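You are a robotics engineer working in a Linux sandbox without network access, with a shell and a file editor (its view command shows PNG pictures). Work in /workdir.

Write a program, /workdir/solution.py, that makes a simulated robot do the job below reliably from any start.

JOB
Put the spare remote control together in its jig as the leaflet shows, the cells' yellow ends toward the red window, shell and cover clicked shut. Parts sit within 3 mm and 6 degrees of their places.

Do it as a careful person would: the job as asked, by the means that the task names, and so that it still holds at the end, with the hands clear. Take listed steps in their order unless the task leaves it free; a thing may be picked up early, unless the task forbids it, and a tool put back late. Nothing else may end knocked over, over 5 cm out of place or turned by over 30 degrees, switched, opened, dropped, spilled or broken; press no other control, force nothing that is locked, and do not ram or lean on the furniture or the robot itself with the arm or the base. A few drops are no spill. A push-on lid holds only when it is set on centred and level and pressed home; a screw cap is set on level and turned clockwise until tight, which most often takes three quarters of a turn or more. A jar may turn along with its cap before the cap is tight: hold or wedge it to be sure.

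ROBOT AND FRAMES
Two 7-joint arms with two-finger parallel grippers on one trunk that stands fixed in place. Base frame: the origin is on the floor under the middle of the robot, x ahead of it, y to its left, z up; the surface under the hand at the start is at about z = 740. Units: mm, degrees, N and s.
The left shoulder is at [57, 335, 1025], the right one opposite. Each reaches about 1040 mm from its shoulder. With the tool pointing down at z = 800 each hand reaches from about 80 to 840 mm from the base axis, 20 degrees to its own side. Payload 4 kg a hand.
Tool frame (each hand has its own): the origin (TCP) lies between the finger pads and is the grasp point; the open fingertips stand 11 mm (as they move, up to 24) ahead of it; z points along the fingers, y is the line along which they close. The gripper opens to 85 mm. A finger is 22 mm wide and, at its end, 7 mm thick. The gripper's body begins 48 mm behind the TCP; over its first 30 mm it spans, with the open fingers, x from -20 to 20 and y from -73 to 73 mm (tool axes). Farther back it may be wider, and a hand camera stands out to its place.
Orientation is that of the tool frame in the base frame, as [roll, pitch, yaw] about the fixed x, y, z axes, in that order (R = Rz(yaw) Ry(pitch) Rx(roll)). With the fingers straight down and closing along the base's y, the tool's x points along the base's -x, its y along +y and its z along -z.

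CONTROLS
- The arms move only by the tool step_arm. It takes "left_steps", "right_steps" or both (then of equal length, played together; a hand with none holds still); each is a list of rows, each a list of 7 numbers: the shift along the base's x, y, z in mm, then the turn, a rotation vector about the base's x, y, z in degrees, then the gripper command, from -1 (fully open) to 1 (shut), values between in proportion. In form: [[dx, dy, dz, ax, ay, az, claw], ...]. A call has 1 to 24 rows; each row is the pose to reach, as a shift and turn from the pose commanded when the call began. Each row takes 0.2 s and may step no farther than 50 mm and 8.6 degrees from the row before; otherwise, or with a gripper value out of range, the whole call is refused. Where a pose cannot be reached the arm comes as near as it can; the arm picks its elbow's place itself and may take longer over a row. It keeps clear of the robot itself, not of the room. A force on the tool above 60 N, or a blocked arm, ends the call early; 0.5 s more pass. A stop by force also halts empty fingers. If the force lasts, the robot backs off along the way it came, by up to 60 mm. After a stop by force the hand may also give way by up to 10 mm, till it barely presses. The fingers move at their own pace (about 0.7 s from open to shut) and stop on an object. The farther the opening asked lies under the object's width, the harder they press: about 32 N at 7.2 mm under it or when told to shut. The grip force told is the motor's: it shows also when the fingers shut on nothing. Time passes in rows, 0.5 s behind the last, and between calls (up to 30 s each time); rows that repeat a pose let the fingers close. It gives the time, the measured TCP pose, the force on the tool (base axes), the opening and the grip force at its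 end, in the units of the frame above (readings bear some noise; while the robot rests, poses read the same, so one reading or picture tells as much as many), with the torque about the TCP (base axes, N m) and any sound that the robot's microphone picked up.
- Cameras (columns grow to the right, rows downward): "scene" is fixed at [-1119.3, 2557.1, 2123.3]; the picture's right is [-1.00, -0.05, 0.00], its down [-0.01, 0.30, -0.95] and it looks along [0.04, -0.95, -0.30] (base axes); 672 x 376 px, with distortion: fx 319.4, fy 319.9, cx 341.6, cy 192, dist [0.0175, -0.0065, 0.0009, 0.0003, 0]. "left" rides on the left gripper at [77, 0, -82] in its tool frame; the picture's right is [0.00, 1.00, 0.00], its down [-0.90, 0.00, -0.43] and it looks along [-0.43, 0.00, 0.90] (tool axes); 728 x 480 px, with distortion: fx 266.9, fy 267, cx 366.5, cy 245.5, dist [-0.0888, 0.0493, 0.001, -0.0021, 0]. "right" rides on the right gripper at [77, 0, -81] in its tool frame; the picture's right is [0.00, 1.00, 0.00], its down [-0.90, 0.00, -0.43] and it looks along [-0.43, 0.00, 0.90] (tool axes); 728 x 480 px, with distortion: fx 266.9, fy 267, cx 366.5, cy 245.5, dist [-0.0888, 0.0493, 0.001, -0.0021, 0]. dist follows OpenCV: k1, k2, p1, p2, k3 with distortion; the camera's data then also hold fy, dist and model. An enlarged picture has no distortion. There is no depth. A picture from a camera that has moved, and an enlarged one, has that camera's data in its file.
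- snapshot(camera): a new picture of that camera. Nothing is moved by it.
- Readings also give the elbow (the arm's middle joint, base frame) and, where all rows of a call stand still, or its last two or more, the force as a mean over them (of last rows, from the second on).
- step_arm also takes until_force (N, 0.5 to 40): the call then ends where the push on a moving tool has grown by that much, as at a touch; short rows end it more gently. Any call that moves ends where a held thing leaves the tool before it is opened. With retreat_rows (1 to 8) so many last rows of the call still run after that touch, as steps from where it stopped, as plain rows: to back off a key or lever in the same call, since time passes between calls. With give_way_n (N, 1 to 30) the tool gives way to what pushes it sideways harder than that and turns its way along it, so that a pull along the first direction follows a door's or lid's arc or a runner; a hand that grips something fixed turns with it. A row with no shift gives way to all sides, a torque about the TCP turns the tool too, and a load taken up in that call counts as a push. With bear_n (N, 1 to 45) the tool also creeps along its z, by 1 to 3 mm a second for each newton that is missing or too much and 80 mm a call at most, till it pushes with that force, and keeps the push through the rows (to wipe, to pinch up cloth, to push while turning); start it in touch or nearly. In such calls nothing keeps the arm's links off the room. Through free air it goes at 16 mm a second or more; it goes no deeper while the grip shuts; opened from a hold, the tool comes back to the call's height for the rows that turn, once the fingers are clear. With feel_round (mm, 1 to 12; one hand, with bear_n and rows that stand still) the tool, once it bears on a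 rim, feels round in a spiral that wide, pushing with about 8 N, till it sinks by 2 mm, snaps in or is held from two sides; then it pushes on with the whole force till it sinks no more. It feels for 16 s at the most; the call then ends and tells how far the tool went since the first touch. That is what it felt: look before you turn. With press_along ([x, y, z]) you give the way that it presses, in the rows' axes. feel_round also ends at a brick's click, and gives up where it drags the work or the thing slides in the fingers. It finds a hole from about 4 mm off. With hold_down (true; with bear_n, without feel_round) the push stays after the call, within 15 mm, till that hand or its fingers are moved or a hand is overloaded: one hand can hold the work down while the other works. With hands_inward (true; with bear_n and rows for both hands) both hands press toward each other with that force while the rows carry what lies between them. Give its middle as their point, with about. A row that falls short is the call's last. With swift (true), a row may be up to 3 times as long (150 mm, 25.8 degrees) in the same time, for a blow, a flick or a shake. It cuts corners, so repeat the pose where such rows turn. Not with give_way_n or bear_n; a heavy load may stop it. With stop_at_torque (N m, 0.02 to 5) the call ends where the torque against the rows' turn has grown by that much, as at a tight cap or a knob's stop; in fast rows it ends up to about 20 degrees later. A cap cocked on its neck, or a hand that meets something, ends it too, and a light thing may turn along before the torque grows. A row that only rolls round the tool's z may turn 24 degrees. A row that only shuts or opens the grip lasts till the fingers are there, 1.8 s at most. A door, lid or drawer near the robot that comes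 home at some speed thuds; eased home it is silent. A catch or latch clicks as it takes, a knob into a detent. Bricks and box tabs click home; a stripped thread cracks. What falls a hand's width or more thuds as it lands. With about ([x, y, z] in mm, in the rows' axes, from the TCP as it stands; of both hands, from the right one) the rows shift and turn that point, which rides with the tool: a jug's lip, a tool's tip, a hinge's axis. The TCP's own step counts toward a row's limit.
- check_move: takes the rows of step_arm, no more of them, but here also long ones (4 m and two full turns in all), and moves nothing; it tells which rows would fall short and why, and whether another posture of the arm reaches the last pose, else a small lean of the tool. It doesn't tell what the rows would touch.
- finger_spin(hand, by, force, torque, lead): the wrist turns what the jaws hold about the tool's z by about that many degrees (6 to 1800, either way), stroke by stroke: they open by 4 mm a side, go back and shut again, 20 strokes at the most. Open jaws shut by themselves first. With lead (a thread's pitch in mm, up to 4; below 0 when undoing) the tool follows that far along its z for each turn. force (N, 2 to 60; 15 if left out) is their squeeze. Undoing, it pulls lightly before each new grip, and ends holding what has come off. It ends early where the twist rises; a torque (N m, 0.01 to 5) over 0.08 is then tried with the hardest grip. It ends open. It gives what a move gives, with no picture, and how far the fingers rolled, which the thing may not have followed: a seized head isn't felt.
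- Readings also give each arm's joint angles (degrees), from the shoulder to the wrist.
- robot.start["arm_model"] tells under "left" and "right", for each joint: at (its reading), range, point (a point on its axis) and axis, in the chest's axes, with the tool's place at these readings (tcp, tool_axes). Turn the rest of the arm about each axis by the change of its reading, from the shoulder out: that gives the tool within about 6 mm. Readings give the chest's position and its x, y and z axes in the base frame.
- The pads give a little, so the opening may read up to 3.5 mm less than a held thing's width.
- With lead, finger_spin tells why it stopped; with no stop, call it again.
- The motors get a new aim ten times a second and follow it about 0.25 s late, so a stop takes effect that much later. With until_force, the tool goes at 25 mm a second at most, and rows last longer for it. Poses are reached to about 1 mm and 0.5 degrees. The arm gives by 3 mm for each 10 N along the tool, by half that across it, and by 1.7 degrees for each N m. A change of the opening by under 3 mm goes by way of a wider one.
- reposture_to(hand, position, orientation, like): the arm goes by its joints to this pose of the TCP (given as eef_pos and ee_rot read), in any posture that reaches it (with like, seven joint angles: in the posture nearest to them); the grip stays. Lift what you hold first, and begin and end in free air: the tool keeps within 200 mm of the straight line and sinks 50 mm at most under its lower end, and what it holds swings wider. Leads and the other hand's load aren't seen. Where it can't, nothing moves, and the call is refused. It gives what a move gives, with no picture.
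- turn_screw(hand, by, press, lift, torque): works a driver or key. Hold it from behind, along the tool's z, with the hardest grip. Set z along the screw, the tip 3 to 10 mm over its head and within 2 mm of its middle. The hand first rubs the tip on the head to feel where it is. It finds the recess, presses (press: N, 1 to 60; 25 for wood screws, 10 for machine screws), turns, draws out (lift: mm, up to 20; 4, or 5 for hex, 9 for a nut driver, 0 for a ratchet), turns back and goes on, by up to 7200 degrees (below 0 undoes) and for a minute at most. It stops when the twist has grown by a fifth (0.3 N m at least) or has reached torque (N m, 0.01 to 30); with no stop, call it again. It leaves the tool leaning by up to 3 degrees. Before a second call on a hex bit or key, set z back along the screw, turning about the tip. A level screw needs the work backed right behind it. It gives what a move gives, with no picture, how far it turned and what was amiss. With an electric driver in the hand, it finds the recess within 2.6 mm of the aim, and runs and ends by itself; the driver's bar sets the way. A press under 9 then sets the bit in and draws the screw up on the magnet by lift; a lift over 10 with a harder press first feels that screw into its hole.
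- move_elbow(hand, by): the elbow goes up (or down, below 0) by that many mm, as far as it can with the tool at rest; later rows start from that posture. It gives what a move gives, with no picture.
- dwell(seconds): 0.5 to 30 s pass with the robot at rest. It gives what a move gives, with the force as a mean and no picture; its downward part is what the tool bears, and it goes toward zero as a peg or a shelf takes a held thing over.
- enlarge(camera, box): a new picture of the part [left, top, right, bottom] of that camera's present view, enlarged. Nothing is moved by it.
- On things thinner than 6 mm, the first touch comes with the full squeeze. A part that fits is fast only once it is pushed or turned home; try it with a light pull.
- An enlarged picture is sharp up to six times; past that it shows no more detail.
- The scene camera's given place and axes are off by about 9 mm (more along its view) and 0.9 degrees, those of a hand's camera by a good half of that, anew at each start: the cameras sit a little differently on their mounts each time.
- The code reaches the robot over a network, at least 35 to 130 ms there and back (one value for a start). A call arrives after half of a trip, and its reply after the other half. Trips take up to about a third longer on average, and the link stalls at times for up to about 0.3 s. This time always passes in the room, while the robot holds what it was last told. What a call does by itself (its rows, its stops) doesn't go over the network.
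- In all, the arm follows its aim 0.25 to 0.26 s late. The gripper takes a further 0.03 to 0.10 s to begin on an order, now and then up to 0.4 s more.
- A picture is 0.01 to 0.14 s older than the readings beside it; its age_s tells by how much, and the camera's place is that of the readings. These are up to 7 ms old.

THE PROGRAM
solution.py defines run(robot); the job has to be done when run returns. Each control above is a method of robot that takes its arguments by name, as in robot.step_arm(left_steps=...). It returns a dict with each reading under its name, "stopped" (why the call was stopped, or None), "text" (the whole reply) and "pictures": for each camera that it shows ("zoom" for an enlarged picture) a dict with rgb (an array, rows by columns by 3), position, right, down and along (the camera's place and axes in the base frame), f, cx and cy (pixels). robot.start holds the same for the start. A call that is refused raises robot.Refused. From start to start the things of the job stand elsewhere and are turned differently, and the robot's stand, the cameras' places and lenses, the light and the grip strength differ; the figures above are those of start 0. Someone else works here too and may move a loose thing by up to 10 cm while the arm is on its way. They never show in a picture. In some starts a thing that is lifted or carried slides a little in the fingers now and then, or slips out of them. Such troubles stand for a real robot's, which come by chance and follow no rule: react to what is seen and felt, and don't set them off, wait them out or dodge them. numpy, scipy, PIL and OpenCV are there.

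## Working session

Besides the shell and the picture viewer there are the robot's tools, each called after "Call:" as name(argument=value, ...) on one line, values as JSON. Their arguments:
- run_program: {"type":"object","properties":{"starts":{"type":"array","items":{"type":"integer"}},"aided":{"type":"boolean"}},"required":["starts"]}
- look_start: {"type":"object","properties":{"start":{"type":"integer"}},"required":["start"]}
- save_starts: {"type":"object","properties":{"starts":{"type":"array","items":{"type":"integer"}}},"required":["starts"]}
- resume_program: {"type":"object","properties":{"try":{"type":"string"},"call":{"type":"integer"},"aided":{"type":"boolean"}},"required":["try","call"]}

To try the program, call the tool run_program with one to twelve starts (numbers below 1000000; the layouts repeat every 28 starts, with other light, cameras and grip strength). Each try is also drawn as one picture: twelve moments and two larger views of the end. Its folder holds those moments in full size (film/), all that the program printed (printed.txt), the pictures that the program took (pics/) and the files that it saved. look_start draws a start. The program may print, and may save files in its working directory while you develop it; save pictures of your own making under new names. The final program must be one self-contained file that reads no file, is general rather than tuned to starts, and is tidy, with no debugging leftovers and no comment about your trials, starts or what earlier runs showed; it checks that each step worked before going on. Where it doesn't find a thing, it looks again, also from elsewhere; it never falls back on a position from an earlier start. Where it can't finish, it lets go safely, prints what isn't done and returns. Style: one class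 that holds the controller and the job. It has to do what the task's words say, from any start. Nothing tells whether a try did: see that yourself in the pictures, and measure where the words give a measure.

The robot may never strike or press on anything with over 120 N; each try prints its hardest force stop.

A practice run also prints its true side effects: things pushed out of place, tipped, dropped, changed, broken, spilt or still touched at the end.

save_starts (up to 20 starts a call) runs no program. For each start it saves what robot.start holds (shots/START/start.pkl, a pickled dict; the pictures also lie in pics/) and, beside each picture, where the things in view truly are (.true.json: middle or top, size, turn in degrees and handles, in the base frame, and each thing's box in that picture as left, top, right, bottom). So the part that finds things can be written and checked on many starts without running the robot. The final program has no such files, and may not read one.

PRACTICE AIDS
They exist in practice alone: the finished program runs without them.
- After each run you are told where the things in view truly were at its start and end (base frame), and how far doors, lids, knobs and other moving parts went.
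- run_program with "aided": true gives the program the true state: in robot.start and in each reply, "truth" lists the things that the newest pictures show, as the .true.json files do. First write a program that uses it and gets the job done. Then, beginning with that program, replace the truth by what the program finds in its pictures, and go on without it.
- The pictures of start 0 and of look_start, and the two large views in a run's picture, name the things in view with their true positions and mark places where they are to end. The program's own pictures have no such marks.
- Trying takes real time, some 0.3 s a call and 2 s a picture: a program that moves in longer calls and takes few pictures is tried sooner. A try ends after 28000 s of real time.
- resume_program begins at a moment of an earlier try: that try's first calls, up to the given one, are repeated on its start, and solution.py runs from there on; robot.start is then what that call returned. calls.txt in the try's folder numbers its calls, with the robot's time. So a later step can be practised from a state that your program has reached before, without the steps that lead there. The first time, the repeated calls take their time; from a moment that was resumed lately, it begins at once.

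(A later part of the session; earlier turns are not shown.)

```bash
cd /workdir; wc -l src/*; cat src/h_job.py
```

```text
   186 src/a_head.py
   167 src/b_data.py
   220 src/c_motion.py
   361 src/d_see.py
    50 src/dev0.py
    41 src/dev1.py
    18 src/dev2.py
    36 src/dev3.py
    27 src/dev4.py
    45 src/dev5.py
     7 src/dev6.py
   158 src/e_look.py
   128 src/f_plan.py
   160 src/g_handle.py
   210 src/h_job.py
  1814 total

    # ------------------------------------------------------------------ the job

    def scan(self, yaw):
        """Pictures of the whole bench."""
        return (self.sweep("left", 650, (560, 350, 140), yaw)
                + self.sweep("right", 650, (-460, -280, -100, 60), yaw))

    def find_fixtures(self):
        """Finds the jig and the leaflet behind it. Gives the pictures that were taken."""
        pictures = []
        for yaw in (-90, 90):
            pictures += self.scan(yaw)
            jigs = self.search("jig", pictures, {})
            if jigs and jigs[0].colours > 0.4:
                self.things["jig"] = jigs[0].pose
                for find in self.search("leaflet", pictures, self.things, jigs[0].pose[:3, 3], 300)[:1]:
                    self.things["leaflet"] = find.pose
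                    return pictures
        raise Setback("the jig and its leaflet are not to be seen")

    def find_the_rest(self, pictures):
        """Notes roughly where the parts and the mats lie."""
        self.things = {name: self.things[name] for name in ("jig", "leaflet")}
        for name in list(MODELS)[2:]:
            shell = self.things.get("front shell") if name == "keypad mat" else None
            finds = self.search(name, pictures, self.things, *(() if shell is None else (shell[:3, 3], 100)),
                                count=8 if name == "spring" else 3)
            if finds:
                turned = shell is not None and apply(inv(finds[0].pose), shell[:3, 3])[1] > 0
                self.things[name] = finds[0].pose @ frame(yaw=180 * turned)
                self.note('found', name, finds[0].colours, finds[0].quality, self.terr(name, self.things[name]))  #dev

    def survey(self):
        """Finds everything, calibrates the cameras on the jig, and checks the bench's height by touch."""
        def work_out():
            for hand, pictures in jig_pictures.items():
                self.keep('jig_' + hand, pictures)  #dev
                self.things["jig"] = self.solve_mount(hand, pictures, self.things["jig"]).pose
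                self.note('cal', hand, self.terr('jig', self.things['jig']))  #dev
            self.find_the_rest(overview)

        self.note_bench(self.shoot("right"))
        for hand in ("right", "left"):
            self.repose(hand, self.rest_pose(hand))
        overview = self.find_fixtures()
        self.keep('survey', overview)  #dev
        jig_pictures = {hand: self.calibrate(hand) for hand in ("right", "left")}
        work_out()
        error = self.touch([frame(next(self.free_spots("cover")), -90)], [3])
        self.note('table', error)  #dev
        if abs(error) > 1.2:
            self.table += error
            self.things = {name: raised(pose, error) for name, pose in self.things.items()}
            work_out()

    def leads(self, name, dropped, lost):
        """Places at which a part may lie: where it was last, then what ever wider views suggest."""
        last = self.things.pop(name, None)
        if last is not None:
            if not lost:
                yield last
            pictures = self.close_ups(name, last, distance=280, margin=130)
            self.keep('round_' + name, pictures, last)  #dev
            middle = apply(last, MODELS[name].middle)
            finds = self.search(name, pictures, self.things, middle, 170, 5, dropped)
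            yield from (find.pose for find in finds[:3] if find.score > 0.3)
            if lost:
                yield last
        for yaw in (90, -90):
            pictures = self.scan(yaw)
            self.keep('scan_' + name, pictures)  #dev
            finds = self.search(name, pictures, self.things, count=8, dropped=dropped)
            yield from (find.pose for find in finds[:4])

    def sight(self, name, pose, dropped):
        """Looks closely at a place. Gives the best find of a part there, if there is one, and the pictures."""
        model = MODELS[name]
        for _ in range(3):
            pictures, middle = self.close_ups(name, pose, margin=16 + 14 * dropped), apply(pose, model.middle)
            self.keep('close_' + name, pictures, pose)  #dev
            finds = self.search(name, pictures, self.things, middle, 25 + 15 * dropped, 3, dropped)
            self.note('seen', name, *[(f.score * 100, f.quality * 100, tilt_of(f.pose), self.terr(name, f.pose)) for f in finds[:1]])  #dev
            if not finds or finds[0].score < 0.7 * PARTS[name].sure:
                break
            pose = finds[0].pose
            if norm(apply(pose, model.middle) - middle) < 14:
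                return finds[0], pictures
        return None

    def locate(self, name, dropped, lost):
        """Measures closely how a loose part lies."""
        sightings = []
        for pose in self.leads(name, dropped, lost):
            sighting = self.sight(name, pose, dropped)
            if sighting:
                sightings.append(sighting)
                if sighting[0].score > PARTS[name].sure - 0.04 * (len(sightings) - 1):
                    break
        if not sightings:
            raise Setback(f"the {name} is not to be seen")
        find, pictures = max(sightings, key=lambda sighting: sighting[0].score)
        self.things[name] = self.grounded(name, pictures, find.pose)
        self.note('located', name, self.terr(name, self.things[name]))  #dev

    def near_seat(self, name, pose, distance, angle):
        """Whether a pose is within so many mm and degrees of a part's place."""
        misses = [untwist(inv(self.seat(name) @ frame(yaw=turn)) @ pose) for turn in PARTS[name].turns]
        return any(norm(miss[:3] * (1, 1, 0.5 if PARTS[name].presses else 1)) < distance
                   and norm(miss[3 + MODELS[name].round:]) < angle for miss in misses)

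    def feels_seated(self, name, forces):
        """Presses on a part, and tells whether it is down at its proper height."""
        for point in PARTS[name].presses:
            height = self.touch([self.seat(name) @ frame(point, PARTS[name].grips[0].turn)], forces)
            self.note('press', name, forces, height, self.clicks)  #dev
            if not -2.2 < height < 1.0:
                return False
        return True

    def looks_seated(self, name):
        """Looks at a part that should be in its place, and notes where exactly it is."""
        seat = self.seat(name)
        pictures = self.close_ups(name, seat, count=2 + (name in FALLEN))
        self.keep('set_' + name, pictures, seat)  #dev
        if name in FALLEN:
            others = {other: pose for other, pose in self.things.items() if other != name}
            finds = self.search(name, pictures, others, seat[:3, 3], 25, dropped=True)
            self.note('set?', name, *[(f.score * 100, untwist(inv(seat) @ f.pose)) for f in finds[:1]])  #dev
            if not finds or finds[0].score < 0.4 or not self.near_seat(name, finds[0].pose, 4.5, 15):
                return False
        find = self.refit(name, pictures, seat, (2, 2, 0.02 if PARTS[name].presses else 2, 2, 2, 2))
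        self.note('set', name, untwist(inv(seat) @ find.pose), find.quality, 'truth', self.terr(name, seat))  #dev
        if find.quality < (0.2 if name in FALLEN else 0.45) or not self.near_seat(name, find.pose, 2.8, 5):
            return False
        self.things[name] = find.pose
        return True

    def confirm(self, name):
        """Presses a part home and checks it. Parts whose click has not been heard to hold are pressed again."""
        if not self.feels_seated(name, [8]):
            return False
        clicking = [other for other in self.fitted + [name] if PARTS[other].clicks]
        for other in [name] if name == "cover" else clicking[::-1]:
            if PARTS[name].clicks and self.clicks < len(clicking):
                self.feels_seated(other, [3, PARTS[other].force])
        return self.looks_seated(name)

    def recover(self):
        """After a setback: sets down whatever is still held, and draws the hand up."""
        hand = self.active
        with suppress(Setback):    # a slip may be reported late
            self.step(hand, [self.aim[hand]] * 2)
        if self.tool(hand)[2, 3] < self.table + 80:
            self.lift(hand)
        if self.held:
            model, level = attitude(self.held.name, self.tool(hand) @ self.held.pose)
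            self.put_down(frame(next(self.free_spots(self.held.name)), heading(level[:3, 0])) @ model.stance)

    def advance(self, name, dropped, upset):
        """Moves a part one stage nearer to its place. After an upset, the part before it may have to be redone."""
        self.locate(name, dropped, lost=isinstance(upset, Slip))
        pose = self.things[name]
        if name == "first cell" and self.near_seat("second cell", pose, 9, 20):
            self.places[name], self.places["second cell"] = self.places["second cell"], self.places[name]
        if self.near_seat(name, pose, 2.5, 4) and self.confirm(name):
            return self.fitted.append(name)
        self.suspect = self.suspect and self.fitted[-1] in FALLEN and not self.looks_seated(self.fitted[-1])
        if self.suspect and self.clearance(apply(pose, MODELS[name].hull), [(self.things["jig"], JIG.boxes[:1] + 99 * np.eye(6)[5])]) > 0:
            return self.fitted.pop()
        move = self.plan(name, aside=self.suspect)
        if not move:
            return self.drag(name)
        self.note('plan', name, move.hand, 180 - tilt_of(pose @ move.hold.pose), move.hold.width, move.opening, move.final, move.cost)  #dev
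        self.pick(name, move)
        if not move.final:
            return self.put_down(move.goal)
        self.insert(move.goal)
        if not self.confirm(name):
            raise Setback("it does not sit right")
        self.fitted.append(name)

    def withdraw(self):
        """Leaves nothing in the fingers and takes the hand clear."""
        for _ in range(3):
            try:
                self.recover()
                return self.park(self.active)
            except (Setback, self.robot.Refused) as trouble:
                print(f"Setback on the way back: {trouble}")

    def assemble(self):
        try:
            self.survey()
            for name in PARTS:
                self.fit_part(name)
        except (Setback, self.robot.Refused) as trouble:
            print(f"Stopped: {trouble}")
        self.withdraw()
        missing = [name for name in PARTS if name not in self.fitted]
        if missing:
            print("Not fitted:", ", ".join(missing))
        elif self.clicks < sum(part.clicks for part in PARTS.values()):
            print("All parts are in their places, but not every click was heard to hold.")
        else:
            print("The remote control is assembled.")


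def run(robot):
    RemoteAssembly(robot).assemble()
```

```bash
cd /workdir; cat src/a_head.py src/dev0.py src/dev5.py tools/mk.sh tools/ed.py; cat src/g_handle.py
```

```text
"""Puts the spare remote control together in its jig.

Poses are 4 x 4 matrices, lengths are mm and angles are degrees. Each thing has its own frame:
x runs toward the window end, z is up, and the origin lies in the middle of its underside
(for a cell, on its axis). Things are found by colour and then measured by fitting their edges.
"""
import re
from contextlib import suppress
from itertools import product
from types import SimpleNamespace

import cv2
import numpy as np
from numpy.linalg import inv, norm
from scipy.optimize import least_squares
from scipy.spatial.transform import Rotation


def frame(at=(0, 0, 0), yaw=0.0, pitch=0.0, roll=0.0):
    pose = np.eye(4)
    pose[:3, :3] = Rotation.from_euler("xyz", (roll, pitch, yaw), degrees=True).as_matrix()
    pose[:3, 3] = at
    return pose


def twist(step):
    """The pose that a shift and a rotation vector (six numbers) lead to."""
    pose = np.eye(4)
    pose[:3, :3] = cv2.Rodrigues(np.radians(np.asarray(step[3:], float)))[0]
    pose[:3, 3] = step[:3]
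    return pose


def twists(steps):
    """The same for a whole array of steps."""
    poses = np.tile(np.eye(4), steps.shape[:-1] + (1, 1))
    poses[..., :3, :3].flat = Rotation.from_rotvec(steps[..., 3:].reshape(-1, 3), degrees=True).as_matrix()
    poses[..., :3, 3] = steps[..., :3]
    return poses


def untwist(pose):
    return np.r_[pose[:3, 3], Rotation.from_matrix(pose[:3, :3]).as_rotvec(degrees=True)]


def apply(pose, points):
    return np.asarray(points, float) @ pose[:3, :3].T + pose[:3, 3]


def placed(poses, points):
    """The points as each of these poses places them."""
    return points @ poses[:, :3, :3].transpose(0, 2, 1) + poses[:, None, :3, 3]


def batches(poses):
    return np.split(poses, range(2000, len(poses), 2000))


def distinct(model, poses, apart, count):
    """The first so many poses of a thing that lie this far apart."""
    ends, chosen = placed(poses, model.corners[[0, -1]]), []
    for index, end in enumerate(ends):
        if len(chosen) < count and (abs(ends[chosen] - end).max((1, 2)) > apart).all():
            chosen.append(index)
    return poses[chosen]


def raised(pose, height):
    return frame((0, 0, height)) @ pose


def heading(vector):
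    return np.degrees(np.arctan2(vector[1], vector[0]))


def angle_about(axis, first, second):
    return np.degrees(np.arctan2(axis @ np.cross(first, second), first @ second))


def tilt_of(pose):
    return np.degrees(np.arccos(np.clip(pose[2, 2], -1, 1)))


def loop(*corners):
    return list(zip(corners, corners[1:] + corners[:1]))


def flat(x0, x1, y0, y1, z):
    return loop((x0, y0, z), (x1, y0, z), (x1, y1, z), (x0, y1, z))


def cage(x0, x1, y0, y1, z0, z1):
    posts = [((x, y, z0), (x, y, z1)) for x in (x0, x1) for y in (y0, y1)]
    return flat(x0, x1, y0, y1, z0) + flat(x0, x1, y0, y1, z1) + posts


def ring(x, y, z, radius):
    outer = radius / np.cos(np.pi / 10)
    return loop(*[(x + outer * np.cos(a), y + outer * np.sin(a), z) for a in np.arange(10) * np.pi / 5])


def both_sides(lines, axis=1):
    """These lines and their mirror images across one axis."""
    flip = np.where(np.arange(3) == axis, -1, 1)
    return lines + [(flip * a, flip * b) for a, b in lines]


def both_boxes(boxes, axis=1):
    mirrored = np.array(boxes, float)
    mirrored[:, 2 * axis:2 * axis + 2] = -mirrored[:, 2 * axis:2 * axis + 2][:, ::-1]
    return list(boxes) + mirrored.tolist()


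def corners_of(boxes):
    return np.array([[(x, y, z) for x in box[:2] for y in box[2:4] for z in box[4:]] for box in boxes])


def spread(x0, x1, y0, y1, z0, z1=None, step=7.0):
    """Points that fill a box, or a level rectangle."""
    spans = ((x0, x1), (y0, y1), (z0, z0 if z1 is None else z1))
    axes = [np.linspace(low, high, int(np.ceil((high - low) / step)) + 1) for low, high in spans]
    return np.stack(np.meshgrid(*axes), -1).reshape(-1, 3)


def along(lines, step):
    """Points along these lines, and the lines' directions there."""
    points, ways = [], []
    for a, b in np.array(lines, float):
        count = max(1, int(norm(b - a) / step))
        points.append(a + (np.arange(count)[:, None] + 0.5) / count * (b - a))
        ways.append(np.tile((b - a) / norm(b - a), (count, 1)))
    return np.vstack(points), np.vstack(ways)


def outline(colour, x0, x1, y0, y1, z, weight=1.0):
    """Patches that tell of a rectangle in this colour with other colours round it."""
    step = (x1 - x0 + y1 - y0) / 12
    inner, outer = [np.vstack([along(flat(x0 - by, x1 + by, y0 - by, y1 + by, z), step)[0] for by in margins])
                    for margins in ((-1, -min(5, 0.4 * (x1 - x0))), (1.5, 5))]
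    return [(colour, weight, inner), (colour, -weight, outer)]


def crossed(boxes, points, eye, margin=0.0, beyond=False):
    """Whether a box lies between each point and the eye, or also beyond the point."""
    rays = (eye - points)[:, None]
    rays = np.where(abs(rays) < 1e-9, 1e-9, rays)
    first = (boxes[:, 0::2] - margin - points[:, None]) / rays
    second = (boxes[:, 1::2] + margin - points[:, None]) / rays
    enter, leave = np.minimum(first, second).max(2), np.maximum(first, second).min(2)
    return ((enter < leave) & (enter < 1) & ((leave > 0) | beyond)).any(1)


def shape(boxes, lines, patches, **more):
    """A thing's model: solid boxes (x0, x1, y0, y1, z0, z1), visible edges and coloured patches.

    A patch is a colour, a weight and points. The first one is what the search begins with.
    Given a tint, the edges are sought in that colour alone, as they would be mistaken for their shadows.
    """
    boxes = np.array(boxes, float)
    points, ways = along(lines, 2.5)
    low, high = boxes[:, 0::2].min(0), boxes[:, 1::2].max(0)
    more = dict(lines=lines, turns=(0, 180), round=False, level=False, base=3.0, stance=np.eye(4), tint=None,
                bulk=np.vstack([spread(*box) for box in boxes])) | more
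    return SimpleNamespace(boxes=boxes, points=points, ways=ways, low=low, high=high, middle=(low + high) / 2,
                           size=norm(high - low), corners=corners_of([np.c_[low, high].ravel()])[0],
                           hull=along(cage(*np.c_[low, high].ravel()), 6)[0],
                           patches=[(colour, weight, np.array(at, float)) for colour, weight, at in patches], **more)


def fallen(model, pitch, *patches):
    """The model of a thing that has fallen over. Its stance is the pose of the thing's own frame in it."""
    corners = apply(frame(pitch=pitch), model.corners)
    stance = frame(-np.r_[corners.mean(0)[:2], corners[:, 2].min()], pitch=pitch)
    boxes = [np.c_[points.min(0), points.max(0)].ravel() for points in apply(stance, corners_of(model.boxes))]
    patches = (outline(model.patches[0][0], *boxes[0][:4], boxes[0][5])
               + [(colour, weight, apply(stance, points)) for colour, weight, points in patches])
    return shape(boxes, apply(stance, model.lines), patches, turns=(0,), stance=stance, tint=model.tint,
                 bulk=apply(stance, model.bulk))


def mat(rests, covered_rests=()):
    lines = flat(-120, 120, -125, 125, 5) + [line for rest in rests for line in flat(*rest[:4], rest[5])]
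    return shape([(-120, 120, -125, 125, 0, 5), *rests, *covered_rests], lines,
                 outline("blue", -120, 120, -125, 125, 5), turns=(0, 90, 180, 270), level=True, base=0.0)




import pickle, time
def dump(name, pics):
    pickle.dump([dict(vars(p), maps={}, image=cv2.imencode('.png',np.clip(p.image+.5,0,255).astype(np.uint8))[1]) for p in pics], open(name+'.pkl','wb'))
NAMES={'remote jig':'jig','rubber keypad':'keypad','green circuit board':'board','red window':'window','spring contact':'spring','battery cell':'first cell','battery cover':'cover'}
def truth(r,d):
    cells=[]
    for t in r.get('truth',[]):
        n=NAMES.get(t['name'],t['name'])
        if 'leaflet' in n: n='leaflet'
        if n=='first cell' and n in d and norm(np.subtract(d[n]['centre'],t['centre']))>8: n='second cell'
        d[n]=t
    return d
def tpose(n,t):
    m=MODELS[n]; return frame(t['centre'],t['yaw'])@frame(-m.middle)
class Tap:
    def __init__(s,r): s.r=r; s.start=r.start; s.T=truth(r.start,{}); s.Refused=r.Refused; s.f=open('log.txt','w'); s.n=0; s.c=None
    def note(s,*a): print(*a,file=s.f,flush=True)
    def __getattr__(s,n):
        def f(**k):
            o=getattr(s.r,n)(**k); truth(o,s.T); s.n+=1
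            h=k.get('hand') or ('left' if 'left_steps' in k else 'right')
            if h+'_elbow' in o:
                r=lambda v,d=0:' '.join(f'{x:.{d}f}' for x in v)
                s.note(s.n,'t%.0f'%o['time_s'],n[:4],h[0],len(k.get(h+'_steps',[])),'P',r(o[h+'_eef_pos'],1),'R',r(o[h+'_ee_rot'],1),'g %.1f'%o[h+'_finger_gap'],'F',r(o[h+'_force']),'J',r(o[h+'_joint angles']),'E',r(o[h+'_elbow']),{a:b for a,b in k.items() if 'steps' not in a and a not in('hand','position','orientation','like')} or '',(o['stopped'] or '')[:70],*[l for l in o['text'].split('\n') if any(w in l.lower() for w in('sound','click','thud','felt','heard','snap','slid'))])
            else: s.note(s.n,n)
            return o
        return f
def fmt(a):
    if isinstance(a,(np.ndarray,list,tuple)): return '['+' '.join(fmt(x) for x in a)+']'
    return '%.2f'%a if isinstance(a,np.float32) else '%.1f'%a if isinstance(a,float) else str(a)[:110]
def _note(self,*a):
    line=' '.join(map(fmt,a))
    if hasattr(self.robot,'note'):
        self.robot.note('##',line); print(self.robot.n,line,file=open('notes.txt','a'))
def _keep(self,name,pics,*more):
    if hasattr(self.robot,'note'):
        name='%04d_%s'%(self.robot.n,name.replace(' ','_')); dump(name,pics)
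        pickle.dump(dict(more=more,things=self.things,mount=self.mount,table=self.table,bench=self.bench,T=self.robot.T,held=self.held,claw=self.claw,active=self.active),open(name+'.st','wb'))
RemoteAssembly.note=_note; RemoteAssembly.keep=_keep
def terr(c,n,pose):
    T=c.robot.T; ks=[k for k in T if k==n or ('cell' in k and 'cell' in n)]
    if not ks: return None
    t=min((T[k] for k in ks),key=lambda t:norm(apply(pose,MODELS[n].middle)-t['centre']))
    return np.r_[apply(pose,MODELS[n].middle)-t['centre'],(heading(pose[:3,0])-t['yaw']+180)%360-180,t['tilt']]
def _terr(c,n,pose):
    e=terr(c,n,pose) if hasattr(c.robot,'T') else None
    return '' if e is None else e
RemoteAssembly.terr=_terr
DROP=0.5
FALLBACK=True
def _leads(c,name):
    if FALLBACK and name in c.robot.T:
        t=c.robot.T[name]
        if 'cell' in name:
            ts=[c.robot.T[k] for k in c.robot.T if 'cell' in k]; o=[p for k,p in c.things.items() if 'cell' in k]
            t=max(ts,key=lambda t:min([norm(p[:3,3]-t['centre']) for p in o],default=0))
        c.note('TRUTH LEAD',name,t['centre'],t['yaw'],t['tilt']); print('truth lead',name); c.cheat=t
        yield tpose(name,t)
        raise Setback('giving up')
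def _finds(c,name,pictures,finds,middle):
    t=getattr(c,'cheat',None); c.cheat=None
    if t is None or (finds and finds[0].colours>.5 and finds[0].quality>.45 and norm(c.terr(name,finds[0].pose)[:3])<2.5): return finds
    m=MODELS[name]; out=[]
    for a in range(0,360,30):
        for dy in (-8,0,8) if t['tilt']<50 else range(0,360,20):
            P=frame(t['centre'])@twist(np.r_[0,0,0,t['tilt']*np.cos(np.radians(a)),t['tilt']*np.sin(np.radians(a)),0])@frame(yaw=t['yaw']+dy)@frame(-m.middle)
            out.append(c.refit(name,pictures,P,2))
    f=max(out,key=lambda f:f.quality); f.colours=1; c.note('TRUTH FIT',f.quality,tilt_of(f.pose),c.terr(name,f.pose)); print('truth fit',name)
    return [f]
def _trouble(c,name,e):
    c.bad=getattr(c,'bad',[])+[name+str(e)]
    if 'giving up' in str(e) or ('slipped' not in str(e) and c.bad.count(c.bad[-1])>2): raise Setback('dev stop')
RemoteAssembly.dev_leads=_leads; RemoteAssembly.dev_finds=_finds; RemoteAssembly.dev_trouble=_trouble
_step=RemoteAssembly.step
def step(c,hand,poses,**o):
    h=c.held
    if h and not hasattr(h,'doom'):
        h.doom=c.rng.random()<DROP/(1+2*c.drops.count(h.name)); h.at=c.rng.choice([3,15,30,50,80,120,200])
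    if h and h.doom and not o:
        seat=c.seat(h.name)
        for k,p in enumerate(poses):
            if norm((p@h.pose-seat)[:2,3])<h.at and len(poses)>1:
                h.doom=False; c.drops.append(h.name); aim=c.aim[hand]; claw=c.claw[hand]
                ps=(list(poses)+[poses[-1]]*3)[:k+2][:19]; ps+=[ps[-1]]*5; j=max(0,min(k,17)-1)
                rows=[[*(q-aim)[:3,3].tolist(),*untwist(q@inv(aim))[3:].tolist(),(1-(h.gap+5)/42.5) if j<=i<j+4 else claw] for i,q in enumerate(ps)]
                c.note('INJECT',h.name,h.at)
                return c.heed(hand,ps[-1],c.robot.step_arm(**{hand+'_steps':rows}))
    return _step(c,hand,poses,**o)
RemoteAssembly.step=step
def run(robot):
    c=RemoteAssembly(Tap(robot)); c.rng=np.random.default_rng(int(abs(robot.start['pictures']['left']['rgb'].sum()))); c.drops=[]
    try: c.assemble()
    finally: print('t',c.now['time_s'],'clicks',c.clicks,'injected',c.drops)
#!/bin/bash
cd /workdir; cat src/[a-h]_*.py "$@" > solution.py; python3 -m py_compile solution.py
def sub(f,*pairs):
    p='/workdir/src/'+f; s=open(p).read()
    for a,b in zip(pairs[::2],pairs[1::2]):
        assert s.count(a)==1,(f,s.count(a),a)
        s=s.replace(a,b)
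    open(p,'w').write(s)
def cut(f,start,end,new):
    p='/workdir/src/'+f; s=open(p).read()
    assert s.count(start)==1,(f,start); i=s.index(start); j=s.index(end,i+1) if end else len(s)
    open(p,'w').write(s[:i]+new+s[j:])

    # ------------------------------------------------------------------ handling

    def settle(self, hand, goal, point=None):
        """Lets the arm come to rest at a pose, aiming off as needed. A slight turn brings a point closer still."""
        self.step(hand, [goal] * 3)
        for _ in range(3):
            miss = (goal - self.tool(hand))[:3, 3]
            self.note('miss', miss, self.now[hand + '_joint angles'][3])  #dev
            if abs(miss).max() < 0.75:
                break
            self.step(hand, [frame(np.round(np.clip(miss, -1, 1))) @ self.aim[hand]] * 3)
        for _ in range(0 if point is None else 3):
            lever = self.tool(hand)[:3, :3] @ point
            miss = (apply(goal, point) - apply(self.tool(hand), point)) * (1, 1, 0)
            if abs(miss).max() < 0.25:
                break
            turn = np.degrees(np.cross(lever, miss)) / (lever @ lever) + untwist(self.aim[hand] @ inv(goal))[3:]
            trimmed = twist(np.r_[0, 0, 0, np.clip(turn, -1.5, 1.5)]) @ goal
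            trimmed[:3, 3] = self.aim[hand][:3, 3]
            self.step(hand, [trimmed] * 2)

    def lower(self, hand, goal, force, stride=4.0):
        """Moves to a pose, gently. Tells whether a touch ended the move."""
        return self.glide(hand, goal, stride=stride, until_force=force)

    def lift(self, hand):
        self.glide(hand, self.within_reach(hand, raised(self.aim[hand], 35)), stride=10)

    def pick(self, name, move):
        """Takes a part and lifts it."""
        hand, hold, model, pose = move.hand, move.hold, MODELS[name], self.things[name]
        tool = pose @ hold.pose
        self.use(hand)
        self.set_gap(hand, move.opening, wait=0)
        self.travel(hand, tool @ frame((0, 0, -35)))
        check = self.refit(name, [self.shoot(hand, self.surround(model, pose, 8))], pose, 1.0)
        self.note('hover', name, untwist(inv(pose) @ check.pose), check.quality)  #dev
        if check.quality < 0.2 or abs(apply(check.pose, model.corners) - apply(pose, model.corners)).max() > 3:
            raise Setback(f"the {name} is not where it was")
        self.lower(hand, tool, 6)
        if norm((self.tool(hand) - tool)[:3, 3]) > 2.5:
            raise Setback(f"the fingers met something over the {name}")
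        self.settle(hand, tool)
        self.set_gap(hand, hold.width + 2.8)
        self.set_gap(hand, hold.width - PARTS[name].squeeze, wait=5)
        self.note('grip', name, untwist(inv(tool) @ self.tool(hand)), self.gap(hand))  #dev
        if not -min(2.5, 0.6 * hold.width) < self.gap(hand) - hold.width < 1.2:
            self.set_gap(hand, move.opening)
            raise Setback(f"the fingers missed the {name}")
        gripped = twist(untwist(inv(self.tool(hand)) @ tool) * (1, 0, 1, 0, 1, 0)) @ inv(hold.pose)
        self.held = SimpleNamespace(name=name, hand=hand, gripped=gripped, pose=gripped, gap=self.gap(hand),
                                    upward=abs(pose[2, :3]))
        del self.things[name]
        self.lift(hand)
        self.weigh_up()

    def weigh_up(self):
        """Measures how the part sits in the fingers: as high as it was gripped, unless it is seen to have slid."""
        held, model = self.held, MODELS[self.held.name]
        tool, closing, reaches = self.tool(held.hand), abs(held.gripped[1, :3]), (20, 14, 10, 7, 5, 4, 3, 2.5, 2)
        picture = self.shoot(held.hand, self.surround(model, tool @ held.pose, 12))
        self.keep('held_' + held.name, [picture], tool @ held.gripped)  #dev
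        doubt = np.r_[1.5 - closing - 1.3 * held.upward * (1 - closing), 0.5 + 2 * closing]
        fast = max((self.fit(model, tool @ held.gripped, [picture], doubt, reaches=reaches[first:])
                    for first in (0, 2)), key=lambda find: find.quality)
        slid = max((self.fit(model, raised(tool @ held.pose, -sunk), [picture],
                             np.r_[3 - 2.5 * closing, 1 + 4 * closing], reaches=reaches)
                    for sunk in (0, 3, 6)), key=lambda find: find.quality)
        self.note('held', held.name, untwist(inv(tool @ held.gripped) @ fast.pose), fast.quality, untwist(inv(tool @ held.gripped) @ slid.pose), slid.quality, self.gap(held.hand))  #dev
        margin = 0.02 if (fast.pose - slid.pose)[2, 3] > 1.5 else 0.15
        held.pose = inv(tool) @ (slid if slid.quality > max(0.65, fast.quality + margin) else fast).pose

    def insert(self, goal):
        """Lowers the held part into its place, feeling for the way in if it meets a rim."""
        held, hand, part, model = self.held, self.held.hand, PARTS[self.held.name], MODELS[self.held.name]
        seat, (way, level) = self.seat(held.name), part.shove

        def tool_at(*offset):
            return seat @ frame(offset) @ inv(seat) @ goal @ inv(held.pose)

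        def above(grip):
            return (self.tool(hand) @ grip - goal)[2, 3]

        def sinks_to(height, grip):
            self.lower(hand, raised(self.aim[hand], (height or -2) - above(grip)), 4, stride=1.5)
            self.note('down', held.name, (x, y), height, untwist(inv(seat) @ self.tool(hand) @ held.pose @ inv(goal) @ seat))  #dev
            return above(grip) < height + 1.6 or above(held.pose) < 2.2

        for nudges in NUDGES:
            self.travel(hand, tool_at(0, 0, part.depth + 12))
            self.weigh_up()
            foot = apply(held.pose, model.low * UP) if model.size < 130 else None
            for x, y in nudges:
                start = tool_at(x - 1.5 * way, y, part.depth + 2)
                self.glide(hand, start, stride=5)
                self.settle(hand, start, foot)
                if not way or sinks_to(level, held.pose):
                    if way:
                        self.lower(hand, frame(3.5 * way * seat[:3, 0]) @ self.aim[hand], 3, stride=0.5)
                    if sinks_to(part.drop, held.gripped if part.drop else held.pose):
                        if part.drop and not way:
                            self.settle(hand, tool_at(0, 0, above(held.pose) + 0.5), foot)
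                        return self.let_go(goal)
                self.glide(hand, raised(self.aim[hand], (start - self.aim[hand])[2, 3]), stride=5)
        raise Setback(f"the {held.name} does not go into its place")

    def put_down(self, goal):
        """Sets the held part on the bench."""
        self.travel(self.held.hand, raised(goal, 15) @ inv(self.held.pose))
        self.weigh_up()
        self.glide(self.held.hand, raised(goal, 10) @ inv(self.held.pose), stride=5)
        self.lower(self.held.hand, raised(self.aim[self.held.hand], -13), 3, stride=1.5)
        self.let_go(goal)

    def let_go(self, pose):
        held, self.held = self.held, None
        self.things[held.name] = pose
        self.set_gap(held.hand, held.gap + 6, wait=4)
        self.lift(held.hand)

    def touch(self, spots, forces, name=None, drag=None):
        """Presses on one of these spots with shut fingers, harder each time, and drags along if told to.

        Gives how far above the spot the fingers first bore.
        """
        options, body, obstacles = [], self.hand_points(0), self.obstacles(self.active, name)[1:]
        for hand, spot, turn, lean in product(HANDS, spots, (0, 180), range(-20, 21, 5)):
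            pose = spot @ frame(yaw=turn) @ DOWN @ frame(pitch=lean) @ frame((0, 0, -self.tip(0)))
            if self.reaches(hand, pose, raised(pose, 25)):
                roll = self.posture(hand, pose)[0][6] - self.now[hand + "_joint angles"][6]
                cost = abs(lean) / 5 + (hand != self.active) + abs(roll) / 200
                if drag is not None:
                    cost -= 5 * min(2, self.clearance(apply(pose, body), obstacles))
                options.append((cost, hand, pose))
        if not options:
            raise Setback("no hand reaches the place to press")
        _, hand, pose = min(options, key=lambda option: option[0])
        self.use(hand)
        self.set_gap(hand, 0, wait=0)
        self.travel(hand, raised(pose, 25))
        self.lower(hand, raised(pose, -7), forces[0], stride=2)
        tips = apply(self.tool(hand), [(-11, 0, self.tip(0)), (11, 0, self.tip(0))])
        height = tips[:, 2].min() - spots[0][2, 3]
        for force in forces[1:] if abs(height) < 2.5 else ():
            self.lower(hand, raised(pose, -3 - force / 2), force, stride=2)
        if drag is not None:
            self.lower(hand, frame(drag - 1.5 * UP) @ self.aim[hand], 12, stride=2)
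        self.glide(hand, raised(self.aim[hand], (pose - self.aim[hand])[2, 3] + 25), stride=10)
        return height

    def drag(self, name):
        """Shifts a part that the fingers can't get round, by bearing on it."""
        pose, shift = self.things[name], self.plan_drag(name)
        self.note('drag', name, shift)  #dev
        model = attitude(name, pose)[0]
        top = apply(pose @ inv(model.stance), np.r_[model.middle[:2], model.high[2]])
        self.touch([frame(top, yaw) for yaw in range(0, 180, 15)], [3], name, shift)
        self.things[name] = frame(shift) @ pose
```

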